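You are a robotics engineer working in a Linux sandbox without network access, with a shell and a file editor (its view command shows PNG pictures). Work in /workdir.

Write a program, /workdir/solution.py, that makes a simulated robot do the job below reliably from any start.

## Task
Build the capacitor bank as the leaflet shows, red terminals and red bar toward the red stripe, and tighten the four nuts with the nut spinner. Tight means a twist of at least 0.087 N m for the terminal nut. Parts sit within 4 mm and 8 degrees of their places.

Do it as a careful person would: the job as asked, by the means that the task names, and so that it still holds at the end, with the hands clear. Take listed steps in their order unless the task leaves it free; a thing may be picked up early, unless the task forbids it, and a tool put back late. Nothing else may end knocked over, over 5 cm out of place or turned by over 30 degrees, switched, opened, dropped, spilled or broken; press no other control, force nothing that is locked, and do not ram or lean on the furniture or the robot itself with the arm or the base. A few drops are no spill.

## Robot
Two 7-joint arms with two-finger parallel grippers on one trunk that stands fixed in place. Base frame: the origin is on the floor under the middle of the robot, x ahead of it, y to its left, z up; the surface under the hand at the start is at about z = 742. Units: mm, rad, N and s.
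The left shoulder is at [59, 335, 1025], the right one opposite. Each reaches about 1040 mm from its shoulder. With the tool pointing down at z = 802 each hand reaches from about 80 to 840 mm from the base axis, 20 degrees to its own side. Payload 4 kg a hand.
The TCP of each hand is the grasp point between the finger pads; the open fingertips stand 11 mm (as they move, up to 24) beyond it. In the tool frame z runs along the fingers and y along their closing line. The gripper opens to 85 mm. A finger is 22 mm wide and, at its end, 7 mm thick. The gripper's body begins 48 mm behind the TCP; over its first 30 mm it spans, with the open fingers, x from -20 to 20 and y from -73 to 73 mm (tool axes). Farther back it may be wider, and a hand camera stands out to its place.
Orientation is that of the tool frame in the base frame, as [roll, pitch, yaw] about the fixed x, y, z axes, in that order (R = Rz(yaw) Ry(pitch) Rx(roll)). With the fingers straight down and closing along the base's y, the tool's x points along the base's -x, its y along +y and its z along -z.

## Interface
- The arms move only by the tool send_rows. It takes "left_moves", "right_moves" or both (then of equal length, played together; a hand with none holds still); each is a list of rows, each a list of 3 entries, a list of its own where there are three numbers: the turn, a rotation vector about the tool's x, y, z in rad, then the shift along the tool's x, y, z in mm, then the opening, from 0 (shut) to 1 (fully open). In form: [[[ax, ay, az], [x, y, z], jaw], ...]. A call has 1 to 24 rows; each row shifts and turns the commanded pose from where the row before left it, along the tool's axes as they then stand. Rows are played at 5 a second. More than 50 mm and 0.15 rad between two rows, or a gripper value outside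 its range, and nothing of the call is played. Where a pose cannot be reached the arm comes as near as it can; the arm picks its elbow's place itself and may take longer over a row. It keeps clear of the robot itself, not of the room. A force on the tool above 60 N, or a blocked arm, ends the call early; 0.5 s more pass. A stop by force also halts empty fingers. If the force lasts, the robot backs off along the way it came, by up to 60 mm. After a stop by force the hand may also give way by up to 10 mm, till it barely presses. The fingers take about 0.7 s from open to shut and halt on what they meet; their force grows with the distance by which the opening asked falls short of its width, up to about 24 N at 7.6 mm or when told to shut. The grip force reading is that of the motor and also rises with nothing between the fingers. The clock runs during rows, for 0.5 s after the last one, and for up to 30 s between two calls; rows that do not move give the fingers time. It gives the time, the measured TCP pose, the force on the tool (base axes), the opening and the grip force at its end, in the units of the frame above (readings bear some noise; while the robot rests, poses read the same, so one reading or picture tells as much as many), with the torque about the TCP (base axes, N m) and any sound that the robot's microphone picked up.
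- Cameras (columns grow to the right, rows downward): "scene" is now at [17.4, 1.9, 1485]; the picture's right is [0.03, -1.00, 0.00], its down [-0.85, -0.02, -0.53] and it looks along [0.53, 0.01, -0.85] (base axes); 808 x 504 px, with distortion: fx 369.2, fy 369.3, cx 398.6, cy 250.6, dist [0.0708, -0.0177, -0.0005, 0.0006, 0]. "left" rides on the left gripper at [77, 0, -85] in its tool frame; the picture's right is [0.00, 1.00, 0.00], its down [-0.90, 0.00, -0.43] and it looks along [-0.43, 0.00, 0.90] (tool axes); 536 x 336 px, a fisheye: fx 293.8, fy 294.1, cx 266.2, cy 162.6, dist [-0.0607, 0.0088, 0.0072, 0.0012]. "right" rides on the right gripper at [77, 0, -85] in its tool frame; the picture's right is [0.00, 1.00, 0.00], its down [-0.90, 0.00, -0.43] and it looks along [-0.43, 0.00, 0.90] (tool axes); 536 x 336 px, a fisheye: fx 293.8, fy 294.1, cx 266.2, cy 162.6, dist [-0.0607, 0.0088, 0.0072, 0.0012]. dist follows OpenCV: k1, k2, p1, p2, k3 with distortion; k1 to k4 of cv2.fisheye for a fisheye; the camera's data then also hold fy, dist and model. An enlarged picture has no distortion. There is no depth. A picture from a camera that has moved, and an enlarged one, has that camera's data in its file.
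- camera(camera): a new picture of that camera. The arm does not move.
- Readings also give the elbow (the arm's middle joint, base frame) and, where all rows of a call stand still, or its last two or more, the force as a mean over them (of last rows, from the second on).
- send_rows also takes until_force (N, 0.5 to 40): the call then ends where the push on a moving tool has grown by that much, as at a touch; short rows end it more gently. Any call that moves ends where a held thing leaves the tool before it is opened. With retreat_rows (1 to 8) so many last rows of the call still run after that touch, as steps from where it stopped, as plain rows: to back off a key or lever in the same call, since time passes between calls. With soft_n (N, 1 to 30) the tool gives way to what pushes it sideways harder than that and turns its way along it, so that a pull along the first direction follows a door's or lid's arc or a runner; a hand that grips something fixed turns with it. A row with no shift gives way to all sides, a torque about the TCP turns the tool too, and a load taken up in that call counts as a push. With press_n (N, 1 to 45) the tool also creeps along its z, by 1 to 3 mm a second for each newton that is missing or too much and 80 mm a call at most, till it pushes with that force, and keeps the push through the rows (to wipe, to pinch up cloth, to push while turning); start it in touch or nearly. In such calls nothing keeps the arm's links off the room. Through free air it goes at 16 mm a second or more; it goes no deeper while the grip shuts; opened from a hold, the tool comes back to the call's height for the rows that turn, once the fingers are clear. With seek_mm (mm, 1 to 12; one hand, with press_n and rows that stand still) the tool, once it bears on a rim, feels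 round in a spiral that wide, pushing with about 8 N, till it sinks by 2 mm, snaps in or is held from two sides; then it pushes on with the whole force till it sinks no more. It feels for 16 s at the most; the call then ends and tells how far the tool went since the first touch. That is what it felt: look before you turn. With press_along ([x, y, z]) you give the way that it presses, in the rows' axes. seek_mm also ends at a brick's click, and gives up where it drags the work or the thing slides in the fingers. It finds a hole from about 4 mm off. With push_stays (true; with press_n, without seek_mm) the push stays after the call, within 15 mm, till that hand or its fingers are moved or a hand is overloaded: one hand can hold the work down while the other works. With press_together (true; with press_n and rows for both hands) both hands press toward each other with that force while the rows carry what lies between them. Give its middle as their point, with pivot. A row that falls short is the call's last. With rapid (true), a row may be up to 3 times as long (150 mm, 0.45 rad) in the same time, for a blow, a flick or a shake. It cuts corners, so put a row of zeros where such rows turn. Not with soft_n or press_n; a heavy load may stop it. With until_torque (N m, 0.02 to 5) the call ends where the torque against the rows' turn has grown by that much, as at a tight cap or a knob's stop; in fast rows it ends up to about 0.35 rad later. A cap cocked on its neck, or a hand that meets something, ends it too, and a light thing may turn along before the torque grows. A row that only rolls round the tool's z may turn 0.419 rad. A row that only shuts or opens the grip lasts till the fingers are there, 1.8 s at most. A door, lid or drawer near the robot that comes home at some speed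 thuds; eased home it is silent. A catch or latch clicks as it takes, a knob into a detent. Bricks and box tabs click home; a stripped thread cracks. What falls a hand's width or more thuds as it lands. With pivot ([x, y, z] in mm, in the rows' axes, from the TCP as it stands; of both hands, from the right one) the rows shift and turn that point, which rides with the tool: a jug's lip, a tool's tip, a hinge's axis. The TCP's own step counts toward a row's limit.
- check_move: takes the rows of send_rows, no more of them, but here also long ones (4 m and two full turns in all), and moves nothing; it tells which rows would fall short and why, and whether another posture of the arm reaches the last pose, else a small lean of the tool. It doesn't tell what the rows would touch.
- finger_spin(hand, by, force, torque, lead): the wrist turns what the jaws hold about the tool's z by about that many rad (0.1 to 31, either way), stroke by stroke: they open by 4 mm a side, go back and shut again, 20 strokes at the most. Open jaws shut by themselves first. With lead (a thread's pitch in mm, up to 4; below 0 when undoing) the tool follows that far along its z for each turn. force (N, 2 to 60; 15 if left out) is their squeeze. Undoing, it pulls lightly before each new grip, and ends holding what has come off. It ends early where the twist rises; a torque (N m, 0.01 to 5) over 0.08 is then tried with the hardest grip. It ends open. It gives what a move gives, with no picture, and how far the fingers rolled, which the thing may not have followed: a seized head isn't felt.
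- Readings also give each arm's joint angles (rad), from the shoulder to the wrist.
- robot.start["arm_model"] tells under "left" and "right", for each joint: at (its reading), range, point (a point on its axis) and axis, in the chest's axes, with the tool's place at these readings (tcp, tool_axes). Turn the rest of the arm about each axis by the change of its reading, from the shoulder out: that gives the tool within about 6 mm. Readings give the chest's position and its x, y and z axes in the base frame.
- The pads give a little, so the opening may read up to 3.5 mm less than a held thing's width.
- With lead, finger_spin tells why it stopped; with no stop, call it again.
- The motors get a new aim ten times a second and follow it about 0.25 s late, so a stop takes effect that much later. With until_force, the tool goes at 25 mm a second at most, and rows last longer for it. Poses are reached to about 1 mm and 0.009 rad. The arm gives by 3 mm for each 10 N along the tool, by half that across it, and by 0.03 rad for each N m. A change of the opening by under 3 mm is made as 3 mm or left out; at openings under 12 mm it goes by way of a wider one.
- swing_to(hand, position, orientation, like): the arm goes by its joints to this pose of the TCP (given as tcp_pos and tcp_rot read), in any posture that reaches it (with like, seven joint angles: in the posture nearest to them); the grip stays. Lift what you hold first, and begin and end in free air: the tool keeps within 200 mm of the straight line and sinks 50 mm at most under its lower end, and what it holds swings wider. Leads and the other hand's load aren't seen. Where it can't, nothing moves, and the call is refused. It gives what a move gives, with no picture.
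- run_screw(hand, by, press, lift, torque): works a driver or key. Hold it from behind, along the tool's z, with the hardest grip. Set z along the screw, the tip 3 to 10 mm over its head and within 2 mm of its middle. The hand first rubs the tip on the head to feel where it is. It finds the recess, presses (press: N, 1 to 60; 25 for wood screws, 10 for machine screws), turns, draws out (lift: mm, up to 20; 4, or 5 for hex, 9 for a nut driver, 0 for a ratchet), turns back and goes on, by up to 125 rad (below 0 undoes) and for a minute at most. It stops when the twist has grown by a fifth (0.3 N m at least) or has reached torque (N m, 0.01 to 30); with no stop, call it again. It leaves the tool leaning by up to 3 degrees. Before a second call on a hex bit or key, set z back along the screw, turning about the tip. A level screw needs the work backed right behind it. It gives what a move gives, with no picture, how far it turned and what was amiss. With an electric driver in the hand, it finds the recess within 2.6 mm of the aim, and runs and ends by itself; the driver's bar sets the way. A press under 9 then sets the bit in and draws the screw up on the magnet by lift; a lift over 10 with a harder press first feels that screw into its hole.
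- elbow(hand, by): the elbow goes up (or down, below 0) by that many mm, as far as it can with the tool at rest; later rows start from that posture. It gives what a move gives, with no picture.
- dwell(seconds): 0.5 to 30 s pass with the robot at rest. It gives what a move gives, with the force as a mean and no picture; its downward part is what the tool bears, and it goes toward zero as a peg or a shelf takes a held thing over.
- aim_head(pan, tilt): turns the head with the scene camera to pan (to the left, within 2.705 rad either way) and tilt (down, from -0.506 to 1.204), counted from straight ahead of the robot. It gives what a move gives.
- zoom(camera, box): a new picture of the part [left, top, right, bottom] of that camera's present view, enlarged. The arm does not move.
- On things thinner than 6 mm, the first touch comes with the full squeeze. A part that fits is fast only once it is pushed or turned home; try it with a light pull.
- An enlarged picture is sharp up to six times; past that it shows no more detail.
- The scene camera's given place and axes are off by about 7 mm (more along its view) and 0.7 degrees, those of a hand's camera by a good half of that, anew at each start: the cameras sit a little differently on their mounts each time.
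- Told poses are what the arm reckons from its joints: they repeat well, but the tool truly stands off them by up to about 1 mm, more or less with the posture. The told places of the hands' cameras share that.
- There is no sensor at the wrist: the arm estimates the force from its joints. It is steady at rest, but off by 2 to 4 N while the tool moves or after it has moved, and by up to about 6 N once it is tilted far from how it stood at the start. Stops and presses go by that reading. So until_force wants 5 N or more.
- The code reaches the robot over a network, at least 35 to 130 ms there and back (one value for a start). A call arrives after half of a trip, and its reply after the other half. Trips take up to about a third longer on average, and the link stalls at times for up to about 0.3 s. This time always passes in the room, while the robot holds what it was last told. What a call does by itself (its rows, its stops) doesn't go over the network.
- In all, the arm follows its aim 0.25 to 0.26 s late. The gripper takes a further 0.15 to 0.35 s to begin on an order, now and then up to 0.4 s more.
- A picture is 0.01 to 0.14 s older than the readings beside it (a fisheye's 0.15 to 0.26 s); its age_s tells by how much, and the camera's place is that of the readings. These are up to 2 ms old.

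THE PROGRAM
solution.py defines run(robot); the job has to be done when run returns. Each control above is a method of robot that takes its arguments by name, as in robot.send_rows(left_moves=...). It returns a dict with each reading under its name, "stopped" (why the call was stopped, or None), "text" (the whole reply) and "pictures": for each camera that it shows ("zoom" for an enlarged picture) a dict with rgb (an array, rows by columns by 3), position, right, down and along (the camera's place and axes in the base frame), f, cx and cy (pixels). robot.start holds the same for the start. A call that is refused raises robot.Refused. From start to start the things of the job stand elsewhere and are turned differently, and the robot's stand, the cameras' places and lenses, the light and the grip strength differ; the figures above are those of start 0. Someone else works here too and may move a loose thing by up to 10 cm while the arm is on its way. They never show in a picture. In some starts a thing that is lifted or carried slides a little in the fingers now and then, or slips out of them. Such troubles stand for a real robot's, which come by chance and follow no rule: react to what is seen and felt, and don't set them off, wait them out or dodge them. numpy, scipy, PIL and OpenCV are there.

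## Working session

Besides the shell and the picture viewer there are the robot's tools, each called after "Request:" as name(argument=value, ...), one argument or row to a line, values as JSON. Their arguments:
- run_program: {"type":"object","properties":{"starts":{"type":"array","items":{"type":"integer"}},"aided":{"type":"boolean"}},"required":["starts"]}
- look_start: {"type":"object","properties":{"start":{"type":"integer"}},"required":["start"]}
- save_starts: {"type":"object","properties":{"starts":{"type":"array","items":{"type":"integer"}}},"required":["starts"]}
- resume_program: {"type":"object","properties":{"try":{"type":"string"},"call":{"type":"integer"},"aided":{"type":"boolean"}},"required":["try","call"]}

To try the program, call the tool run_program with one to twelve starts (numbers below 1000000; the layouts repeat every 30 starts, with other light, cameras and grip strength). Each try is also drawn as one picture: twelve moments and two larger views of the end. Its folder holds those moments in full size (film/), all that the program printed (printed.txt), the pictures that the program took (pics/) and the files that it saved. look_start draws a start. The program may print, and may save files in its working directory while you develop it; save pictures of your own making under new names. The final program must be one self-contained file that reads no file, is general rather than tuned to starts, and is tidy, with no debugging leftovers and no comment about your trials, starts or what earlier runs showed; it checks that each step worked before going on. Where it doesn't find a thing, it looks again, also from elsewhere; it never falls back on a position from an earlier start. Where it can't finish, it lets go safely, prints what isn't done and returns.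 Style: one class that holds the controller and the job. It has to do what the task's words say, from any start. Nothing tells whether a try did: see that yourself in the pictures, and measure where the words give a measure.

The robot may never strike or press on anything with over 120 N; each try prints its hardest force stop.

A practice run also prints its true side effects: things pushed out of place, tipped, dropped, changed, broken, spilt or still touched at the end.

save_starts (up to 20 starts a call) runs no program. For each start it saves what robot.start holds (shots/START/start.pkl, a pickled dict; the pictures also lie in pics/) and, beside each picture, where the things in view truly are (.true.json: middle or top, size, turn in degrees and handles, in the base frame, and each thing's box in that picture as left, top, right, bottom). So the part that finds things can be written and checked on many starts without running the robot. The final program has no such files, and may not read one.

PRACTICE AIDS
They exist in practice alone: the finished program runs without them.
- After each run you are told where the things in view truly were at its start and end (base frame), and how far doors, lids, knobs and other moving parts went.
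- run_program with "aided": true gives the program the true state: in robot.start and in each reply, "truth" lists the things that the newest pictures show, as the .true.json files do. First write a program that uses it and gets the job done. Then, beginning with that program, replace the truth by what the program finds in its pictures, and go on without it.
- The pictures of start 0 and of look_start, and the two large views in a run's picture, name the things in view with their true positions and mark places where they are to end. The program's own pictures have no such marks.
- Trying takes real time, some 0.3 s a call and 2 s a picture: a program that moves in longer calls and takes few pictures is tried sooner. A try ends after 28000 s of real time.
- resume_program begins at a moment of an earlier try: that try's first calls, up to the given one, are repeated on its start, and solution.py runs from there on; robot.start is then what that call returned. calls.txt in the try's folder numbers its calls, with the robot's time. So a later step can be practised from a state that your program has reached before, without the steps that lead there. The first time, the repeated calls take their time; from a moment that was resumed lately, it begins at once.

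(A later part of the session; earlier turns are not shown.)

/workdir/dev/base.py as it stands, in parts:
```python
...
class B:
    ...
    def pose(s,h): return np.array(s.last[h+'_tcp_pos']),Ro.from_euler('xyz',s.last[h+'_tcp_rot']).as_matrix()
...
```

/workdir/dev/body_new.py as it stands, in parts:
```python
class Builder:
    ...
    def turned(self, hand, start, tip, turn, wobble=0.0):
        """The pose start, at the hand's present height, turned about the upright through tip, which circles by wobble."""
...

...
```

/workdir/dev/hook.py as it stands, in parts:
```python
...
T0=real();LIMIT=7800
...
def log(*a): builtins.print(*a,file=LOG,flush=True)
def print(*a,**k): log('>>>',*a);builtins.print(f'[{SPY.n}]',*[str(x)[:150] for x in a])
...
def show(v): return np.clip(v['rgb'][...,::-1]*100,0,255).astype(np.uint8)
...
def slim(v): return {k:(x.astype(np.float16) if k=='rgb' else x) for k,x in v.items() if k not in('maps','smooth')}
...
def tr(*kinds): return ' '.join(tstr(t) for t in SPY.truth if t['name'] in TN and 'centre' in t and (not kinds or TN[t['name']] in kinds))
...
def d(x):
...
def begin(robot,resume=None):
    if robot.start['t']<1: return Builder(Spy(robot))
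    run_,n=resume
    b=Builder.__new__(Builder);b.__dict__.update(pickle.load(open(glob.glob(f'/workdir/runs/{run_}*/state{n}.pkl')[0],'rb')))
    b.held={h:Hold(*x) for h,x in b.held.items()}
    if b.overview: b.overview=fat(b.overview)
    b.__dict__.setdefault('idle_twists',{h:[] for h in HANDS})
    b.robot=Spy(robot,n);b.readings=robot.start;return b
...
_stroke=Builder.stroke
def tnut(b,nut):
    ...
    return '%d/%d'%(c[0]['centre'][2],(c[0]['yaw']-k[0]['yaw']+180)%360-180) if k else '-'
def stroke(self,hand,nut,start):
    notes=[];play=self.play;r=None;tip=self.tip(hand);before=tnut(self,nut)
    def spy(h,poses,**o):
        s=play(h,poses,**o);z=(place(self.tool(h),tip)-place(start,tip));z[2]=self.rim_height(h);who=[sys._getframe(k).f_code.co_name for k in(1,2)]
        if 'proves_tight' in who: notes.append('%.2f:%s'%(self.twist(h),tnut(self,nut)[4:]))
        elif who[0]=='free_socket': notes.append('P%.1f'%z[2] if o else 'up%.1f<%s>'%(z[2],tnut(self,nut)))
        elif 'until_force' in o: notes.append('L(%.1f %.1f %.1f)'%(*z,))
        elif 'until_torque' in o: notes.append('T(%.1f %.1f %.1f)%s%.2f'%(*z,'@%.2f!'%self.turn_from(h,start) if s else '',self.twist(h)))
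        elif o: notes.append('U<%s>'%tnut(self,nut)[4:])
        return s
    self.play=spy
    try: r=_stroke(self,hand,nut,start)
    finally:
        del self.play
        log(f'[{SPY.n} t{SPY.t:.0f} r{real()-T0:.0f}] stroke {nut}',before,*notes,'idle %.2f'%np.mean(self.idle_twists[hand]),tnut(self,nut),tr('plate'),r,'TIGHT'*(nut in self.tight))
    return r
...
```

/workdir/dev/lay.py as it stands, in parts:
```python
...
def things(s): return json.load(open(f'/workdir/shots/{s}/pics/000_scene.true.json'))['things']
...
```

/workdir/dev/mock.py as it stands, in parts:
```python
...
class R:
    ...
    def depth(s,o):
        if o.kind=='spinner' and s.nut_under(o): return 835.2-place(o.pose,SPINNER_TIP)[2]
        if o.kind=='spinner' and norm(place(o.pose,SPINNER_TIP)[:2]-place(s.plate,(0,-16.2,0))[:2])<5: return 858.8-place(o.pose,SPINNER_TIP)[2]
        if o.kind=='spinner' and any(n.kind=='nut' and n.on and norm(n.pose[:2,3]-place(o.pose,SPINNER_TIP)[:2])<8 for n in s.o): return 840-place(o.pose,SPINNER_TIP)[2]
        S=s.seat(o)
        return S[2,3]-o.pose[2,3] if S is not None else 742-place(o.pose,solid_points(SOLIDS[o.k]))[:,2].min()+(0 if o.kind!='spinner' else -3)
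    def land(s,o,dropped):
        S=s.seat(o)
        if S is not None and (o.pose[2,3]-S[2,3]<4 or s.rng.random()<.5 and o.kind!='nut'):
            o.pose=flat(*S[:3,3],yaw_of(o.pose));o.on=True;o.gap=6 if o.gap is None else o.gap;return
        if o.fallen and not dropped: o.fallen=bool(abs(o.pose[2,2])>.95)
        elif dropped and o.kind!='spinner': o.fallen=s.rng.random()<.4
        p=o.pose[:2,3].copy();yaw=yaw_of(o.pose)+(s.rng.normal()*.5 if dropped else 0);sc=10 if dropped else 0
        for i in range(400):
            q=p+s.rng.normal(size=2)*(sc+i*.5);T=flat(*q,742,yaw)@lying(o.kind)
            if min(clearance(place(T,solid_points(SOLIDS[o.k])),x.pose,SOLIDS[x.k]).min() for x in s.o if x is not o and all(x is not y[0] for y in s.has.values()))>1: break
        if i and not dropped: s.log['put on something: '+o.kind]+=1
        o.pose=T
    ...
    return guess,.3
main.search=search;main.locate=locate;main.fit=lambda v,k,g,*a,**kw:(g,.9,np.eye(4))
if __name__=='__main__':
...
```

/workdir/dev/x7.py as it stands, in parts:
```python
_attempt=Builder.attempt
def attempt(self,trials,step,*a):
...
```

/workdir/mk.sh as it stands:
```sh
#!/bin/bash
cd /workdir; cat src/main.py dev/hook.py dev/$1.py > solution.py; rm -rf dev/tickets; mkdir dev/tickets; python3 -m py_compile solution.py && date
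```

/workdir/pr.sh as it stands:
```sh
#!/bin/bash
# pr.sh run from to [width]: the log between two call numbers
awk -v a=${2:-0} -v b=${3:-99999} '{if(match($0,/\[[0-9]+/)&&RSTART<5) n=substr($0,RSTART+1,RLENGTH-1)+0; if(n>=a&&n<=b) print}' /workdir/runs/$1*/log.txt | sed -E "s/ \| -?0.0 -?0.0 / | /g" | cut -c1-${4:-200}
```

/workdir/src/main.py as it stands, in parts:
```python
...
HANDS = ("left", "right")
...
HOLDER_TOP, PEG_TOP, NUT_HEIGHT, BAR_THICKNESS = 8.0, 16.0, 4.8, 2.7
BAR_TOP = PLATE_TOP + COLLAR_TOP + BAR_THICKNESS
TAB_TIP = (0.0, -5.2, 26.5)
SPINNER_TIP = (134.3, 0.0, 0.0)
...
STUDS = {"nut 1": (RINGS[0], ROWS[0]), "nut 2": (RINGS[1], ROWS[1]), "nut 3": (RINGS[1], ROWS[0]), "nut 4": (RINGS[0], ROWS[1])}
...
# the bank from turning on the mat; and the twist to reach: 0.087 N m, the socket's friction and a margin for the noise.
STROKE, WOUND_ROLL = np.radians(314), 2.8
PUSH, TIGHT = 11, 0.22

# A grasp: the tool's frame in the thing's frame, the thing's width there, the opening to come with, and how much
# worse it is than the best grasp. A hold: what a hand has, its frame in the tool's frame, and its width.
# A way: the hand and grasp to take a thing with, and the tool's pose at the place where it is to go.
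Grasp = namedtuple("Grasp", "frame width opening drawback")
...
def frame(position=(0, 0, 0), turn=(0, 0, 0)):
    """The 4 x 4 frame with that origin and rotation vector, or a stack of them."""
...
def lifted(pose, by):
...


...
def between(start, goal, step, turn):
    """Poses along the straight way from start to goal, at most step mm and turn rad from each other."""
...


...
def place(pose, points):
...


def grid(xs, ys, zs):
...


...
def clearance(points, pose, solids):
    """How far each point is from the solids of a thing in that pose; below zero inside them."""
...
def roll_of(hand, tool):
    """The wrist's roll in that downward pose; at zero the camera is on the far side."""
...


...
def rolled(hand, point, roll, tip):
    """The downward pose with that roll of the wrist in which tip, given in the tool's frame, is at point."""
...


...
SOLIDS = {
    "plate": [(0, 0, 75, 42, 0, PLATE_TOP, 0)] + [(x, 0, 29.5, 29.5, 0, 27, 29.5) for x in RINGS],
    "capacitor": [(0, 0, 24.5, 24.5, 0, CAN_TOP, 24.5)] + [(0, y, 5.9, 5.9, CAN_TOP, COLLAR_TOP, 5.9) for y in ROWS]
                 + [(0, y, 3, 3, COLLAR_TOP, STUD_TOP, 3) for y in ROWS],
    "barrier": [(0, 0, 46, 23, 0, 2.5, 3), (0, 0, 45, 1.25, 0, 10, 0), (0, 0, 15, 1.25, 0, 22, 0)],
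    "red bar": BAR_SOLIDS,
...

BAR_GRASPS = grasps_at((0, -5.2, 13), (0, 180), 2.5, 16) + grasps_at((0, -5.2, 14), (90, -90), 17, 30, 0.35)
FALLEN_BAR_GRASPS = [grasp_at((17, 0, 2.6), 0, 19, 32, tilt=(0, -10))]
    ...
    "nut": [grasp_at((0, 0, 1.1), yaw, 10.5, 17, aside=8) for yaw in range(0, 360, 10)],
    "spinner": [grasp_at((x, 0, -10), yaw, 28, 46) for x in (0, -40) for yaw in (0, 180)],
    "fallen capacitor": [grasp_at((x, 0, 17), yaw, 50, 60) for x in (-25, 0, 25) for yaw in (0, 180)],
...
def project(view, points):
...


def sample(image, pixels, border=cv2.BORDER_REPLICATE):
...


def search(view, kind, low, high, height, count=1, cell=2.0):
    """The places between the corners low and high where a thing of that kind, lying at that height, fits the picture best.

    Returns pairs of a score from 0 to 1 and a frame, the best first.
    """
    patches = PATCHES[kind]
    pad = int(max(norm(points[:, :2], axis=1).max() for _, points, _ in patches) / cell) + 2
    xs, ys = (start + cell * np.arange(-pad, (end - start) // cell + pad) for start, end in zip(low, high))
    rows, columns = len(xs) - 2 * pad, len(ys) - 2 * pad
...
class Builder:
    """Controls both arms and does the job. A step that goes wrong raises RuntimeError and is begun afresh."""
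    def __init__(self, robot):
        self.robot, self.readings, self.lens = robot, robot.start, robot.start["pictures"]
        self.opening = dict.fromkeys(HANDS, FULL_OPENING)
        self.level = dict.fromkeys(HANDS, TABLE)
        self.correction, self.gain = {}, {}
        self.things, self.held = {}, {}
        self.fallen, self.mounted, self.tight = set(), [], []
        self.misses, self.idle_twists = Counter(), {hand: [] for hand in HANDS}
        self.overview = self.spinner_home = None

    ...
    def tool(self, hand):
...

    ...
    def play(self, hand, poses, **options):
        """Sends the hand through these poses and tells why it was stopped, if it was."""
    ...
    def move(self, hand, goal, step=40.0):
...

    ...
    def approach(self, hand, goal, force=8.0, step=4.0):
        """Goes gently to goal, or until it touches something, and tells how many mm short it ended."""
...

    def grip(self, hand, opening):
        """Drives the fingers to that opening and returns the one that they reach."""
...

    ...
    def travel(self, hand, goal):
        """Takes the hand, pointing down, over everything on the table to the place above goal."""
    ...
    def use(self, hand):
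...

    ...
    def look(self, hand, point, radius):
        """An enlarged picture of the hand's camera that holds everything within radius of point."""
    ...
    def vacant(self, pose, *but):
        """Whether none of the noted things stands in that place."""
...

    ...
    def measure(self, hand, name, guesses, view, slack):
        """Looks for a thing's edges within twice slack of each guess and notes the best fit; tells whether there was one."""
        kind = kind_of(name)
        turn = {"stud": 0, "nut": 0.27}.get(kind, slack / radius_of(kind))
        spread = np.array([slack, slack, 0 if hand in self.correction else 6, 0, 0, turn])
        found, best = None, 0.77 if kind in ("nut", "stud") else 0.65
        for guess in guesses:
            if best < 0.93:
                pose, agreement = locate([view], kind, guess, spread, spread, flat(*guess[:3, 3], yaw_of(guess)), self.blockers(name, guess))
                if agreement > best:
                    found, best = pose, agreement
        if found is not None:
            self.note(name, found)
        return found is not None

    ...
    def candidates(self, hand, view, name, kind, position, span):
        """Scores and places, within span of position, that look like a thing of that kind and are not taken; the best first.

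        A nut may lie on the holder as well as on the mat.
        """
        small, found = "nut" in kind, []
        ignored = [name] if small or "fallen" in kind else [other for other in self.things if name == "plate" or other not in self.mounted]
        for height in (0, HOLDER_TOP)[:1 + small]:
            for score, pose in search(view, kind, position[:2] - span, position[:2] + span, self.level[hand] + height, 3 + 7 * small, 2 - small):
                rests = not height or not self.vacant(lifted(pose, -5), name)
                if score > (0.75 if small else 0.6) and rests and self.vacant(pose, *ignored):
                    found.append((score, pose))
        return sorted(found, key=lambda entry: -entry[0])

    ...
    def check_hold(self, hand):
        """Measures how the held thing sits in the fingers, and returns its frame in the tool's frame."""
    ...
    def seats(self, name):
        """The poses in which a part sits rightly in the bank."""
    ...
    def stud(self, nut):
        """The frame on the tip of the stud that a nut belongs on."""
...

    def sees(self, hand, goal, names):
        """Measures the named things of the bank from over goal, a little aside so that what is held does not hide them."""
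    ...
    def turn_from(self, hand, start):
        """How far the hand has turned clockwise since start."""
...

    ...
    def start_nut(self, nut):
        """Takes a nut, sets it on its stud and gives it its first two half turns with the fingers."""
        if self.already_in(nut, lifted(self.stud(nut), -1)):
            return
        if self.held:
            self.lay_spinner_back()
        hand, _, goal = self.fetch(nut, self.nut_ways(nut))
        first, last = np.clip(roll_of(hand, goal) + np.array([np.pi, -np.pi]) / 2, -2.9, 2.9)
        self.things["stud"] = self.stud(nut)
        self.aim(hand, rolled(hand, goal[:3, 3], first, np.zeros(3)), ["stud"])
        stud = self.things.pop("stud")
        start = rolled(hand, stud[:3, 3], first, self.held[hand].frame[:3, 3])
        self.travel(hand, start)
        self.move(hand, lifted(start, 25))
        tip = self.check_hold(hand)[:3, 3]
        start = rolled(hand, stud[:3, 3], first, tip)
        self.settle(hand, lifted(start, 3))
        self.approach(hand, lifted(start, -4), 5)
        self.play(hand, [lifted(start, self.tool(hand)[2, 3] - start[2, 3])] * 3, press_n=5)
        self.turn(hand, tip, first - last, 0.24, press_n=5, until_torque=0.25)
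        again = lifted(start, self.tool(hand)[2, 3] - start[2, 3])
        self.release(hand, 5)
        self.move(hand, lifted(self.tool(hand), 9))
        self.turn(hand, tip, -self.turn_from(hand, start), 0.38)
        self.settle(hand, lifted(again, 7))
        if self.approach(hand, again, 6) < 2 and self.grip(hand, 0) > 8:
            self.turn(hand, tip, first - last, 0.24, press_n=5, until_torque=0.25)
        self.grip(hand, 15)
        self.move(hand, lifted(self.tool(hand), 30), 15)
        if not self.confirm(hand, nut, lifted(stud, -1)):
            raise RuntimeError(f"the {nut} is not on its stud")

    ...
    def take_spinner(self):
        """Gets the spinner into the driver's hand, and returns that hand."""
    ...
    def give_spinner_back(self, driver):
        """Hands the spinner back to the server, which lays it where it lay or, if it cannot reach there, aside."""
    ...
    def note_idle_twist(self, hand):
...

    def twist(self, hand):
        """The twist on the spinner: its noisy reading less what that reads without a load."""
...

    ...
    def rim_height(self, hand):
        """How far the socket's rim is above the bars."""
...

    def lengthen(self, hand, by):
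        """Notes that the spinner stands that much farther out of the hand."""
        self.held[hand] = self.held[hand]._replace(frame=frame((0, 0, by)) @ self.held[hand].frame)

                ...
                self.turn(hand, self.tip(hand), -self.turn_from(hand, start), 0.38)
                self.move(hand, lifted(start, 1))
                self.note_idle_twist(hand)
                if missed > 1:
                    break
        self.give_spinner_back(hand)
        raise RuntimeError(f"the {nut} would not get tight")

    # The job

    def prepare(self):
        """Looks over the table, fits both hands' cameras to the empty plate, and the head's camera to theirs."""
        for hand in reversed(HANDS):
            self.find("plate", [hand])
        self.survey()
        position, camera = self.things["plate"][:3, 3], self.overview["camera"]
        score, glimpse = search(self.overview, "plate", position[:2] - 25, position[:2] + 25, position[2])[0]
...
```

View /tmp/a.png

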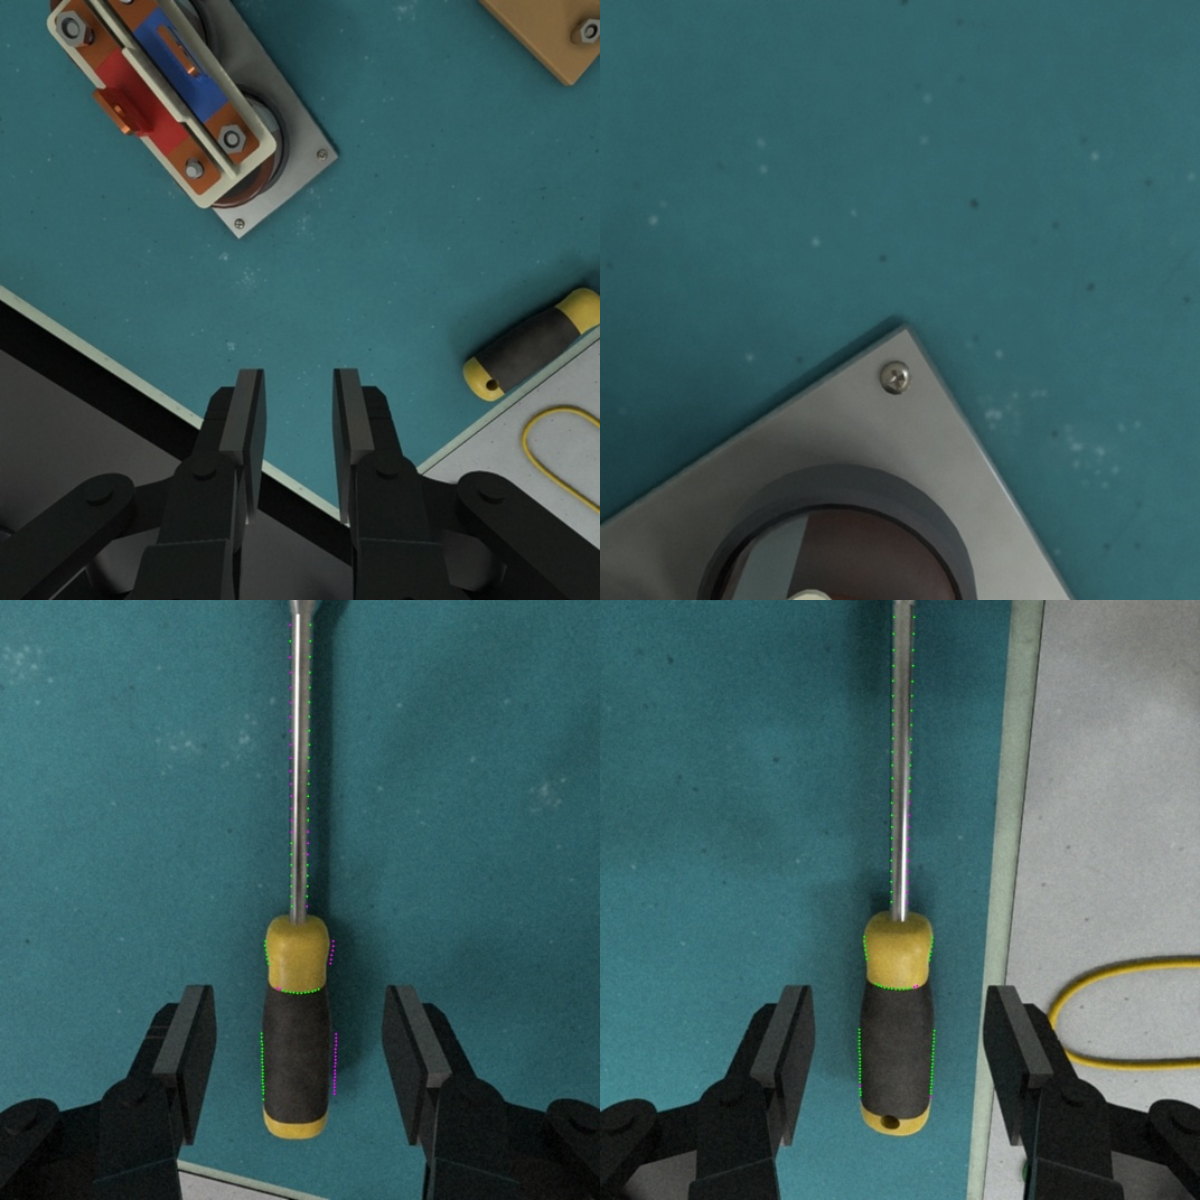

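```bash
cd /workdir && grep -B3 -h "examine .* nut .*True" runs/0*/log.txt | grep "candidates fallen nut\|examine.*True" | cut -c1-230 | grep -v "^$" | head -40; ./pr.sh 024_start187 380 420 200 | head -30
```

```text
   [1358] candidates fallen nut at [560. 300.]: 0.76(435,257,749|0) 0.76(469,209,749|0) nut(470,231,847|119,9) nut(526,197,851|54,9) nut(509,184,848|154,9) nut(486,245,855|-136,9)
   [1362] candidates fallen nut at [435. 257.]: 0.76(433,252,749|0) nut(470,231,847|119,9) nut(526,197,851|54,9) nut(509,184,848|154,9) nut(486,245,855|-136,9)
[1362 t2229 r5212] examine left nut 4 [435.   257.   749.05] -> True
   [1441] candidates fallen nut at [509. 221.]: 0.84(444,267,749|0) 0.84(440,269,741|0) 0.82(476,153,741|0) 0.80(417,245,741|0) 0.79(405,220,741|0) 0.79(412,252,741|0) 0.79(473,170,741|0) 0.77(385,209,741|0) 0.77(585,189,749|0) nu
   [1445] candidates fallen nut at [494. 194.]: 0.80(494,189,749|0) nut(470,231,847|119,9) nut(526,197,851|54,9) nut(509,184,848|154,9) nut(486,245,855|-136,9)
[1445 t2342 r5385] examine left nut 4 [494.16 194.5  749.05] -> True
   [1509] candidates fallen nut at [509. 222.]: 0.84(444,267,749|0) 0.84(440,269,741|0) 0.82(476,153,741|0) 0.82(418,244,741|0) 0.79(434,191,741|0) 0.79(402,220,741|0) 0.79(474,170,741|0) 0.79(412,252,741|0) 0.78(585,189,749|0) nu
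   [1513] candidates fallen nut at [494. 195.]: 0.80(494,189,749|0) nut(470,231,847|119,9) nut(526,197,851|54,9) nut(509,184,848|154,9) nut(486,245,855|-136,9)
[1513 t2424 r5519] examine left nut 4 [494.27 194.68 749.05] -> True
   [1577] candidates fallen nut at [509. 222.]: 0.84(445,265,749|0) 0.84(440,269,741|0) 0.81(476,153,741|0) 0.81(418,244,741|0) 0.80(434,191,741|0) 0.79(413,252,741|0) 0.78(474,170,741|0) 0.78(385,210,741|0) 0.78(405,220,741|0) nu
   [1581] candidates fallen nut at [494. 195.]: 0.79(495,190,749|0) nut(470,231,847|119,9) nut(526,197,851|54,9) nut(509,184,848|154,9) nut(486,245,855|-136,9)
[1581 t2506 r5653] examine left nut 4 [494.03 194.71 749.05] -> True
   [1653] candidates fallen nut at [493. 195.]: 0.79(496,190,749|0) nut(470,231,847|119,9) nut(526,197,851|54,9) nut(509,184,848|154,9) nut(486,245,855|-136,9)
[1653 t2591 r5797] examine left nut 4 [493.5  194.73 749.05] -> True
   [1717] candidates fallen nut at [509. 221.]: 0.84(444,267,749|0) 0.84(439,269,741|0) 0.82(417,244,741|0) 0.81(434,191,741|0) 0.80(475,153,741|0) 0.80(409,247,741|0) 0.80(404,220,741|0) 0.79(473,169,741|0) 0.78(384,209,741|0) nu
   [1721] candidates fallen nut at [494. 194.]: 0.80(494,189,749|0) nut(470,231,847|119,9) nut(526,197,851|54,9) nut(509,184,848|154,9) nut(486,245,855|-136,9)
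[1721 t2674 r5931] examine left nut 4 [494.31 194.45 749.05] -> True
   [1793] candidates fallen nut at [494. 194.]: 0.80(496,190,749|0) nut(470,231,847|119,9) nut(526,197,851|54,9) nut(509,184,848|154,9) nut(486,245,855|-136,9)
[1793 t2761 r6071] examine left nut 4 [493.99 194.47 749.05] -> True
   [396] candidates fallen nut at [494. -30.]: 1.00(493,-34,749|0) nut(447,285,842|39,0) nut(446,219,842|40,0) nut(493,-32,755|-61,90) nut(483,-79,760|-91,0)
[396 t705 r1277] examine left nut 3 [494.22 -30.43 749.56] -> True
   [412] candidates fallen nut at [495. -31.]: 0.97(493,-31,749|0) nut(447,285,842|39,0) nut(446,219,842|40,0) nut(493,-32,755|-61,90) nut(483,-79,760|-91,0)
[412 t751 r1356] examine left nut 3 [494.82 -30.83 749.56] -> True
   [438] candidates fallen nut at [359.  90.]: 1.02(353,84,741|0) 0.81(381,193,741|0) 0.79(477,122,741|0) nut(447,285,842|39,0) nut(446,219,842|40,0) nut(356,85,747|-60,90) nut(482,-79,760|-91,0)
   [442] candidates fallen nut at [354.  84.]: 1.02(354,84,741|0) nut(447,285,842|39,0) nut(446,219,842|40,0) nut(356,85,747|-60,90) nut(482,-79,760|-91,0)
[442 t834 r1492] examine left nut 3 [353.83  84.35 741.56] -> True
   [468] candidates fallen nut at [359. 121.]: 1.02(358,118,741|0) 0.81(283,26,741|0) 0.81(237,90,741|0) 0.78(291,17,741|0) 0.78(385,195,749|0) 0.76(456,170,749|0) nut(447,285,842|39,0) nut(446,219,842|40,0) nut(360,119,747|-60,90
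   [472] candidates fallen nut at [360. 118.]: 1.02(358,119,741|0) nut(447,285,842|39,0) nut(446,219,842|40,0) nut(360,119,747|-60,90) nut(482,-79,760|-91,0)
[472 t898 r1589] examine left nut 3 [359.5  117.97 741.56] -> True
   [498] candidates fallen nut at [372.  77.]: 1.02(370,76,741|0) 0.80(321,-28,741|0) 0.80(385,195,749|0) 0.80(267,14,741|0) 0.79(331,-35,741|0) 0.77(456,168,749|0) 0.77(258,23,741|0) nut(447,285,842|39,0) nut(446,219,842|40,0) nu
   [502] candidates fallen nut at [371.  75.]: 1.02(369,76,741|0) nut(447,285,842|39,0) nut(446,219,842|40,0) nut(371,77,747|-122,90) nut(482,-79,760|-91,0)
[502 t970 r1700] examine left nut 3 [371.19  75.27 741.56] -> True
   [529] candidates fallen nut at [362.  73.]: 0.93(360,74,741|0) 0.77(365,67,741|0) nut(447,285,842|39,0) nut(446,219,842|40,0) nut(363,73,744|-19,0) nut(482,-79,760|-91,0)
[529 t1035 r1817] examine left nut 3 [362.38  72.63 741.56] -> True
   [1037] candidates fallen nut at [ 441. -154.]: 0.80(444,-158,748|0) nut(430,-142,845|-63,23) nut(411,-150,853|-43,23)
[1037 t1704 r3724] examine left nut 3 [ 440.53 -154.47  748.93] -> True
   [1109] candidates fallen nut at [392. -91.]: 0.81(422,-19,748|0) 0.81(357,11,740|0) 0.80(348,-31,748|0) 0.80(441,-156,748|0) 0.79(366,-168,748|0) 0.78(367,18,740|0) 0.76(428,-20,740|0) nut(401,-83,865|-103,20) nut(425,-141,846|
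   [1113] candidates fallen nut at [347. -31.]: 0.80(342,-27,748|0) 
[1113 t1820 r3894] examine left nut 3 [347.08 -30.72 748.93] -> True
   [1147] candidates fallen nut at [420. -12.]: 0.79(421,-14,748|0) 
   [380] fit stud q=0.98 (397.3 118.9 843.5 | -5.1) d=(0.2 -0.2 0.0 | -0.0) 
[380 t639 r1242] sees left (397.0 117.4 868.6 | 180.0 0.0 -5.1) [stud] -> True
   [385] fit nut q=1.00 (397.8 118.5 869.2 | -0.0 -0.5 -155.0) d=(0.0 0.1 0.3 | -0.1 -0.1 -0.2) T:nut(397,119,869|25,1)
[385 t644 r1251] check_hold left -> (-0.2 0.4 25.1 | 179.7 0.3 150.4)
[388 t648 r1259] grip left 19.60 -> 20.00 F [-0.3, 0.0, -0.3] w 20.0
>>> Trouble: the nut 3 has slipped out of the left hand
[391 t656 r1270] clear_hands -> None
   [395] candidates plate at [368. 132.]: 0.81(370,131,742|-4) 0.65(328,133,742|-4) 0.61(288,81,742|132) plate(369,132,756|-5,0)
   [395] fit plate q=0.94 (367.7 132.5 742.5 | -4.9) d=(0.0 0.1 0.0 | 0.2) T:plate(369,132,756|-5,0)
[395 t661 r1279] sight left plate [367.65 132.37 742.49] -> True
   [399] fit nut q=1.00 (397.3 118.9 842.5 | 24.5) d=(0.1 -0.4 0.0 | 29.3) T:nut(398,119,843|25,0)
[399 t670 r1293] confirm left nut 3 (397.2 119.3 842.5 | -4.9) -> True
=== MARK start_nut ('nut 3',) True call 400 t 671.1 r 1295
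   [404] candidates holder at [606. -16.]: 1.02(604,-14,742|-64) 0.86(620,-48,742|-64) 0.79(588,17,742|-59) holder(606,-16,752|-64,0)
   [404] fit holder q=1.00 (605.0 -15.9 742.0 | 115.9) d=(-0.1 0.6 0.0 | -0.0) T:holder(606,-16,752|-64,0)
[404 t676 r1305] sight left holder [605.53 -15.56 742.  ] -> True
   [406] fit nut q=1.00 (577.2 41.2 758.0 | 115.6) d=(0.5 0.0 0.0 | -0.3) T:nut(579,41,760|-64,0)
[406 t678 r1309] plan nut 4 -> [0.60, <left (1.5 -0.9 25.1 | 180.0 0.0 150.0) -> (337.5 148.2 868.6 | -180.0 0.0 -94.9)>]
   [411] fit nut q=1.00 (578.0 41.2 758.0 | 116.1) d=(-0.3 -0.7 0.0 | 0.5) T:nut(579,41,760|-64,0)
[413 t690 r1326] approach left (578.1 42.9 783.1 | -180.0 0.0 -93.9) -> 0.21 F [-0.8, 0.2, -0.5] w 16.8
[416 t694 r1332] grip left 0 -> 10.00 F [-1.1, -0.3, -0.7] w 10.0
   [419] fit nut q=1.00 (578.4 40.4 781.0 | -0.5 -0.3 115.4) d=(-0.7 0.7 0.4 | -0.1 -0.3 -0.3) T:nut(579,41,782|-65,1)
[419 t696 r1338] check_hold left -> (2.7 0.3 24.7 | 179.9 0.3 150.3)
[419 t696 r1338] pick nut 4 <left (1.5 -0.9 25.1 | 180.0 0.0 150.0) -> (337.5 148.2 868.6 | -180.0 0.0 -94.9)> -> None
```

```bash
cd /workdir && ./pr.sh 024_start191 186 215 200; grep -h "candidates nut" runs/02[014]*/log.txt | python3 -c "
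import sys,re
for l in sys.stdin:
    c=re.findall(r'([01]\.\d\d)\((\d+),(-?\d+),(\d+)\|',l);t=re.findall(r'nut\((\d+),(-?\d+),(\d+)\|-?\d+,(\d+)\)',l)
    for s,x,y,z in c:
        for X,Y,Z,T in t:
            if abs(int(x)-int(X))<8 and abs(int(y)-int(Y))<8 and int(Z)<757: print(s,x,y,z,'true',Z,T)
"
```

```text
   [186] candidates red bar at [690. -36.]: 1.00(693,-31,741|-96) red bar(693,-32,755|83,0)
   [186] fit red bar q=0.77 (693.0 -31.2 742.0 | -96.7) d=(-5.2 2.2 0.0 | 3.3) T:red bar(693,-32,755|83,0)
   [186] fit red bar q=1.00 (693.0 -31.2 742.0 | 83.3) d=(5.2 -2.2 0.0 | 3.3) T:red bar(693,-32,755|83,0)
[186 t327 r603] sight left red bar [690. -36. 742.] -> True
[186 t327 r603] plan red bar -> [-0.28, <left (0.0 -1.0 37.6 | 180.0 -10.0 -90.0) -> (464.9 -17.6 869.2 | 180.0 -10.0 175.8)>]
   [191] fit red bar q=0.78 (693.4 -31.2 742.0 | 83.3) d=(0.1 -0.4 0.0 | 0.0) T:red bar(693,-32,755|83,0)
[196 t344 r632] approach left (694.5 -31.3 779.6 | 180.0 -10.0 -6.7) -> -0.14 F [0.8, 1.9, 1.9] w 30.1
[200 t348 r639] grip left 0 -> 19.90 F [-0.3, -0.4, 1.3] w 19.9
>>> Trouble: the fingers did not get hold of the red bar
[201 t350 r641] grip left 29.90 -> 30.40 F [-0.3, -0.4, 1.3] w 30.4
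[204 t360 r658] clear_hands -> None
   [208] candidates plate at [477. -17.]: plate(476,-17,756|-94,0)
   [208] fit plate q=0.96 (476.7 -16.9 741.3 | -94.3) d=(0.0 -0.0 0.0 | -0.1) T:plate(476,-17,756|-94,0)
[208 t366 r671] sight left plate [476.79 -16.89 741.29] -> True
   [212] candidates red bar at [693. -31.]: 1.02(694,-32,741|-96) red bar(694,-32,755|84,0)
   [212] fit red bar q=0.92 (694.0 -32.1 742.0 | 83.5) d=(-0.8 -0.6 0.0 | 0.2) T:red bar(694,-32,755|84,0)
   [212] fit red bar q=0.76 (693.8 -32.0 742.0 | -96.6) d=(0.8 0.5 0.0 | 0.1) T:red bar(694,-32,755|84,0)
   [212] fit red bar q=0.76 (693.8 -32.1 741.3 | -96.6) d=(0.0 -0.6 0.0 | -0.6) T:red bar(694,-32,755|84,0)
   [212] fit red bar q=0.92 (694.0 -32.2 741.3 | 83.5) d=(-0.0 0.4 0.0 | -0.5) T:red bar(694,-32,755|84,0)
[212 t371 r681] sight left red bar [693.42 -31.19 742.  ] -> True
[212 t371 r681] plan red bar -> [-0.30, <right (-0.0 -1.0 37.6 | 180.0 10.0 90.0) -> (464.9 -17.6 869.2 | 180.0 10.0 -4.3)>]
0.79 495 -31 749 true 755 90
0.77 496 -32 749 true 755 90
0.83 359 117 741 true 747 90
0.76 371 75 741 true 747 90
1.02 362 72 741 true 744 0
1.02 362 72 741 true 744 0
1.02 486 -47 741 true 744 180
1.02 486 -49 741 true 744 180
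```

```bash
cd /workdir && cp src/main.py dev/main_v5.py && python3 - <<'E'
s=open('src/main.py').read()
def rep(a,b,n=1):
    global s
    assert s.count(a)==n,(a,s.count(a))
    s=s.replace(a,b)
rep('TAB_TIP = (0.0, -5.2, 26.5)','TAB_TIP = (0.0, -5.2, 27.2)')
rep('''STROKE, WOUND_ROLL = np.radians(314), 2.8
PUSH, TIGHT = 11, 0.22
''','''STROKE, WOUND_ROLL = np.radians(314), 2.8
PUSH, TIGHT = 11, 0.22

# The turn that takes a nut from its stud's tip down to the bar (at 1 mm a turn), and the one back to the middle of the socket's play.
THREAD, SLACK = 6 * 2 * np.pi, 0.16
''')
rep('(90, -90), 17, 30, 0.35)','(90, -90), 18.5, 30, 0.35)')
rep('for x in (0, -40) for yaw in (0, 180)]','for x in (0, -40, -70) for yaw in (0, 180)]')
rep('''self.misses, self.idle_twists = Counter(), {hand: [] for hand in HANDS}''','''self.misses, self.turned, self.idle_twists = Counter(), Counter(), {hand: [] for hand in HANDS}''')
rep('''found, best = None, 0.77 if kind in ("nut", "stud") else 0.65''','''found, best = None, {"nut": 0.77, "stud": 0.77, "spinner": 0.45}.get(kind, 0.65)''')
rep('''        for height in (0, HOLDER_TOP)[:1 + small]:''','''        for height in (0, HOLDER_TOP) if small and "holder" in self.things else (0,):''')
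rep('''                rests = not height or not self.vacant(lifted(pose, -5), name)
                if score > (0.75 if small else 0.6) and rests''','''                rests = not height or clearance(pose[:3, 3], self.things["holder"], SOLIDS["holder"]) < 3
                if score > (0.88 if small else 0.6) and rests''')
# finger start
rep('''        self.turn(hand, tip, first - last, 0.24, press_n=5, until_torque=0.25)
        again =''','''        self.turn(hand, tip, first - last, 0.24, press_n=5, until_torque=0.25)
        self.turned[nut] = self.turn_from(hand, start)
        again =''')
rep('''            self.turn(hand, tip, first - last, 0.24, press_n=5, until_torque=0.25)
        self.grip(hand, 15)''','''            self.turn(hand, tip, first - last, 0.24, press_n=5, until_torque=0.25)
            self.turned[nut] += self.turn_from(hand, start)
        self.grip(hand, 15)''')
rep('lifted(self.stud(nut), -1)','lifted(self.stud(nut), -2)')
rep('lifted(stud, -1)','lifted(stud, -2)')
a=s.index('    def lengthen(self');b=s.index('    # The job')
s=s[:a]+'''    def gap(self, nut):
        """How far a nut is still above its bar, going by how far it has been turned."""
        return max(THREAD - self.turned[nut], 0) / (2 * np.pi)

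    def feel_length(self, hand):
        """Sets the socket on the red bar's tab, to feel how far the spinner stands out; pictures do not show that well."""
        tab = place(self.seats("red bar")[0], TAB_TIP)
        self.travel(hand, rolled(hand, tab, WOUND_ROLL, self.tip(hand)))
        self.check_hold(hand)
        goal = rolled(hand, tab, WOUND_ROLL, self.tip(hand))
        self.move(hand, lifted(goal, 18), 15)
        if self.approach(hand, lifted(goal, -15), 6, 3) < 1:
            raise RuntimeError("the socket did not meet the bar's tab")
        self.play(hand, [self.tool(hand)] * 4, press_n=PUSH)
        longer = self.rim_height(hand) - TAB_TIP[2] + BAR_THICKNESS
        self.held[hand] = self.held[hand]._replace(frame=frame((0, 0, longer)) @ self.held[hand].frame)

    def proves_tight(self, hand, nut, start):
        """Turns on in small steps until the twist's mean is clearly high or low; it takes more to believe it of a nut that is not yet due."""
        twists = []
        while len(twists) < 30 and self.turn_from(hand, start) < STROKE + 0.2:
            self.turn(hand, self.tip(hand), 0.04, 0.1, press_n=PUSH + 3)
            twists.append(self.twist(hand))
            early = self.turned[nut] + self.turn_from(hand, start) < THREAD + 0.3
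            if len(twists) >= 7 and np.mean(twists[-7:]) > TIGHT + 0.12 * early:
                return True
            if len(twists) >= 4 and np.mean(twists[-4:]) < 0.1:
                break
        return False

    def draw_off(self, hand):
        """Lifts the socket off the nut, rocking it within its play: while it bears on the nut's corners, it takes the bank along.

        Two pictures tell whether the bank has stayed down; if not, it is set down again.
        """
        tip, parts = self.tip(hand), np.linspace(0, 1, 22)[1:]
        for turn in (-SLACK, -0.08, 0.16, -0.08) + (-0.12, 0.24, -0.12) * 3:
            self.turn(hand, tip, turn, 0.1, press_n=PUSH)
            bottom = self.tool(hand)
            socket = place(bottom, tip)
            before = self.look(hand, socket, 40)
            self.play(hand, [lifted(bottom, 4 + 13 * part) @ frame(tip, (0, 0, 0.07 * np.sin(6 * np.pi * part))) @ frame(-tip) for part in parts])
            if rise_between(before, self.look(hand, socket, 40), socket) < 3:
                return
            self.play(hand, between(self.tool(hand), bottom, 4, 1))
        raise RuntimeError("the socket does not come off the nut")

    def stroke(self, hand, nut, start):
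        """Sets the socket on the nut and turns until the stroke ends or the nut is tight; tells whether the socket sat as it should.

        If it stands on the nut, it circles a little to find the flats; till then it turns a loose nut by friction.
        """
        self.approach(hand, lifted(start, -13), 5, 2)
        for _ in range(5):
            left, wobble = STROKE - self.turn_from(hand, start), 1.2 * (self.rim_height(hand) > NUT_HEIGHT / 2)
            if nut not in self.tight and left > 0.2:
                limit = float(np.clip(TIGHT + 0.04 - self.twist(hand), 0.1, 0.4))
                if self.turn(hand, self.tip(hand), left, 0.25, wobble, press_n=PUSH, until_torque=limit) and self.proves_tight(hand, nut, start):
                    self.tight.append(nut)
        self.turned[nut] += self.turn_from(hand, start) - SLACK
        rim = self.rim_height(hand)
        self.draw_off(hand)
        self.play(hand, between(self.tool(hand), lifted(self.tool(hand), 8), 8, 1))
        self.note_idle_twist(hand)
        return abs(rim) < 2 or (self.gap(nut) > 0 and abs(rim - self.gap(nut) - NUT_HEIGHT) < 2)

    def tighten(self, nut):
        """Runs a started nut down with the spinner until it is tight, measuring nut and spinner anew every few strokes."""
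        if nut not in self.mounted:
            self.start_nut(nut)
        hand = self.take_spinner()
        self.use(hand)
        for _ in range(8):
            self.feel_length(hand)
            self.things[nut][2, 3] = self.things["plate"][2, 3] + BAR_TOP + self.gap(nut)
            if not self.sees(hand, rolled(hand, self.things[nut][:3, 3], WOUND_ROLL, self.tip(hand)), [nut]):
                self.mounted.remove(nut)
                raise RuntimeError(f"the {nut} is not seen on its stud")
            self.check_hold(hand)
            start = rolled(hand, np.r_[self.things[nut][:2, 3], self.stud(nut)[2, 3] + 4], WOUND_ROLL, self.tip(hand))
            self.travel(hand, start)
            for height in (15, 10, 6, 3):
                self.move(hand, lifted(start, height))
                self.note_idle_twist(hand)
            for _ in range(5):
                sound = self.stroke(hand, nut, start)
                if nut in self.tight:
                    return
                if not sound:
                    break
                self.turn(hand, self.tip(hand), -self.turn_from(hand, start), 0.38)
                self.move(hand, lifted(start, 1))
                self.note_idle_twist(hand)
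        self.give_spinner_back(hand)
        raise RuntimeError(f"the {nut} would not get tight")

'''+s[b:]
rep('''def search(view, kind''','''def rise_between(before, after, middle):
    """How many mm the things round middle have risen from one picture to the next."""
    points = middle + grid(range(-25, 26), range(-25, 26), [0])[None]
    seen = sample(before["smooth"], project(before, points))
    return np.argmin([abs(sample(after["smooth"], project(after, points + (0, 0, rise))) - seen).mean() for rise in range(14)])


def search(view, kind''')
open('src/main.py','w').write(s)

h=open('dev/hook.py').read()
a=h.index('def stroke(self,hand,nut,start):');b=h.index('_attempt=Builder.attempt')
h=h[:a]+'''NOTES=[]
_rise=rise_between
def rise_between(before,after,middle):
    r=_rise(before,after,middle);points=middle+grid(range(-25,26),range(-25,26),[0])[None];seen=sample(before["smooth"],project(before,points))
    e=[abs(sample(after["smooth"],project(after,points+(0,0,k)))-seen).mean() for k in(0,r,10)]
    NOTES.append('R%d(%.0f %.0f %.0f)'%(r,*np.array(e)*1000))
    if r>=2 or SPY.n<560: cv2.imwrite(f'r{SPY.n:04d}.jpg',cv2.resize(np.hstack([show(before),cv2.resize(show(after),before['rgb'].shape[1::-1])]),None,fx=.6,fy=.6));pickle.dump((slim(before),slim(after),middle),open(f'r{SPY.n:04d}.pkl','wb'))
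    return r
def stroke(self,hand,nut,start):
    notes=NOTES;notes.clear();play=self.play;r=None;tip=self.tip(hand);before=tnut(self,nut)
    def spy(h,poses,**o):
        s=play(h,poses,**o);z=(place(self.tool(h),tip)-place(start,tip));z[2]=self.rim_height(h);who=[sys._getframe(k).f_code.co_name for k in(1,2)]
        if 'proves_tight' in who: notes.append('%.2f:%s'%(self.twist(h),tnut(self,nut)[4:]))
        elif who[0]=='draw_off': notes.append('up%.1f,F%.1f<%s>'%(z[2],self.readings[h+'_force'][2],tnut(self,nut)))
        elif 'until_force' in o: notes.append('L(%.1f %.1f %.1f)'%(*z,))
        elif 'until_torque' in o: notes.append('T(%.1f %.1f %.1f)%s%.2f'%(*z,'@%.2f!'%self.turn_from(h,start) if s else '',self.twist(h)))
        elif o: notes.append('U<%s>'%tnut(self,nut)[4:])
        return s
    self.play=spy
    try: r=_stroke(self,hand,nut,start)
    finally:
        del self.play
        log(f'[{SPY.n} t{SPY.t:.0f} r{real()-T0:.0f}] stroke {nut}',before,*notes,'idle %.2f'%np.mean(self.idle_twists[hand]),'due %.0f'%np.degrees(self.turned[nut]-THREAD),tnut(self,nut),tr('plate'),r,'TIGHT'*(nut in self.tight))
    return r
Builder.stroke=stroke
_feel=Builder.feel_length
def feel_length(self,hand):
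    _feel(self,hand);log(f'   [{SPY.n}] felt ->',self.tip(hand))
Builder.feel_length=feel_length
'''+h[b:]
h=h.replace("b.__dict__.setdefault('idle_twists',{h:[] for h in HANDS})","b.__dict__.setdefault('idle_twists',{h:[] for h in HANDS});b.__dict__.setdefault('turned',Counter({n:2*np.pi for n in STUDS if n in b.mounted}))")
open('dev/hook.py','w').write(h)
m=open('dev/mock.py').read()
m=m.replace("main.search=search;","main.rise_between=lambda *a:0;main.search=search;").replace("o.gap=6 if","o.gap=5 if").replace("return 858.8-","return 859.5-").replace("return 840-place","return 841-place")
open('dev/mock.py','w').write(m)
E
cat > dev/x12.py <<'E'
def run(robot):
    global LIMIT,SLACK
    b=begin(robot,('021_start161',465));LIMIT=real()-T0+1500;h='left';nut='nut 1'
    try:
        log('replay took',real()-T0)
        b.tighten(nut);log(tr())
        for SLACK in(.16,.16,.32,.16,.02,.16,.16,.16,.16):
            tip=b.tip(h);p=place(b.tool(h),tip)
            start=b.tool(h)@frame(tip,(0,0,-np.pi/3+.1))@frame(-tip) if roll_of(h,b.tool(h))<-1 else b.tool(h)
            start=lifted(start,b.stud(nut)[2,3]+4-p[2]);b.move(h,lifted(start,1))
            b.tight.clear();global STROKE;STROKE=min(roll_of(h,start)+2.7,2.5);b.stroke(h,nut,start)
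    except BaseException as e: log(traceback.format_exc()[-600:]);print('EXC',repr(e))
E
cd dev && timeout 300 python3 -u mock.py 0 0 1 2>&1 | tail; cd .. && ./mk.sh x12
```

```text
--- 1
EXC KeyError('smooth') [('attempt', 1562), ('tighten', 1507), ('stroke', 1483), ('draw_off', 1464), ('rise_between', 449)]
calls 410 t 709 on 9 gaps [5.13, 6.0, 6.0, 6.0] spinner 317 caps [3, 3] {'pictures': 95}
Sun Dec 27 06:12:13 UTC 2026Traceback (most recent call last):
  File "<stdin>", line 143, in <module>
ValueError: substring not found
```

```bash
cd /workdir && grep -n "def stroke\|_attempt=\|_lengthen" dev/hook.py; grep -n "def draw_off\|def rise_between\|# The job\|def prepare" src/main.py; wc -l src/main.py; git status 2>/dev/null | head -3; sed -n 1,12p dev/hook.py | cut -c1-100
```

```text
114:def stroke(self,hand,nut,start):
131:_lengthen=Builder.lengthen
133:    _lengthen(self,hand,by)
446:def rise_between(before, after, middle):
1452:    def draw_off(self, hand):
1518:    # The job
1520:    def prepare(self):
1582 src/main.py


import pickle,time,traceback,os,glob,sys,builtins
np.set_printoptions(precision=2,suppress=True,linewidth=220)
T0=real();LIMIT=7800
import warnings;warnings.simplefilter('ignore')
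LOG=open('log.txt','a');SPY=None
def log(*a): builtins.print(*a,file=LOG,flush=True)
def print(*a,**k): log('>>>',*a);builtins.print(f'[{SPY.n}]',*[str(x)[:150] for x in a])
def said(r): return [l.replace('; the commanded pose is now the measured one','')[:200] for l in r['
class Spy:
```

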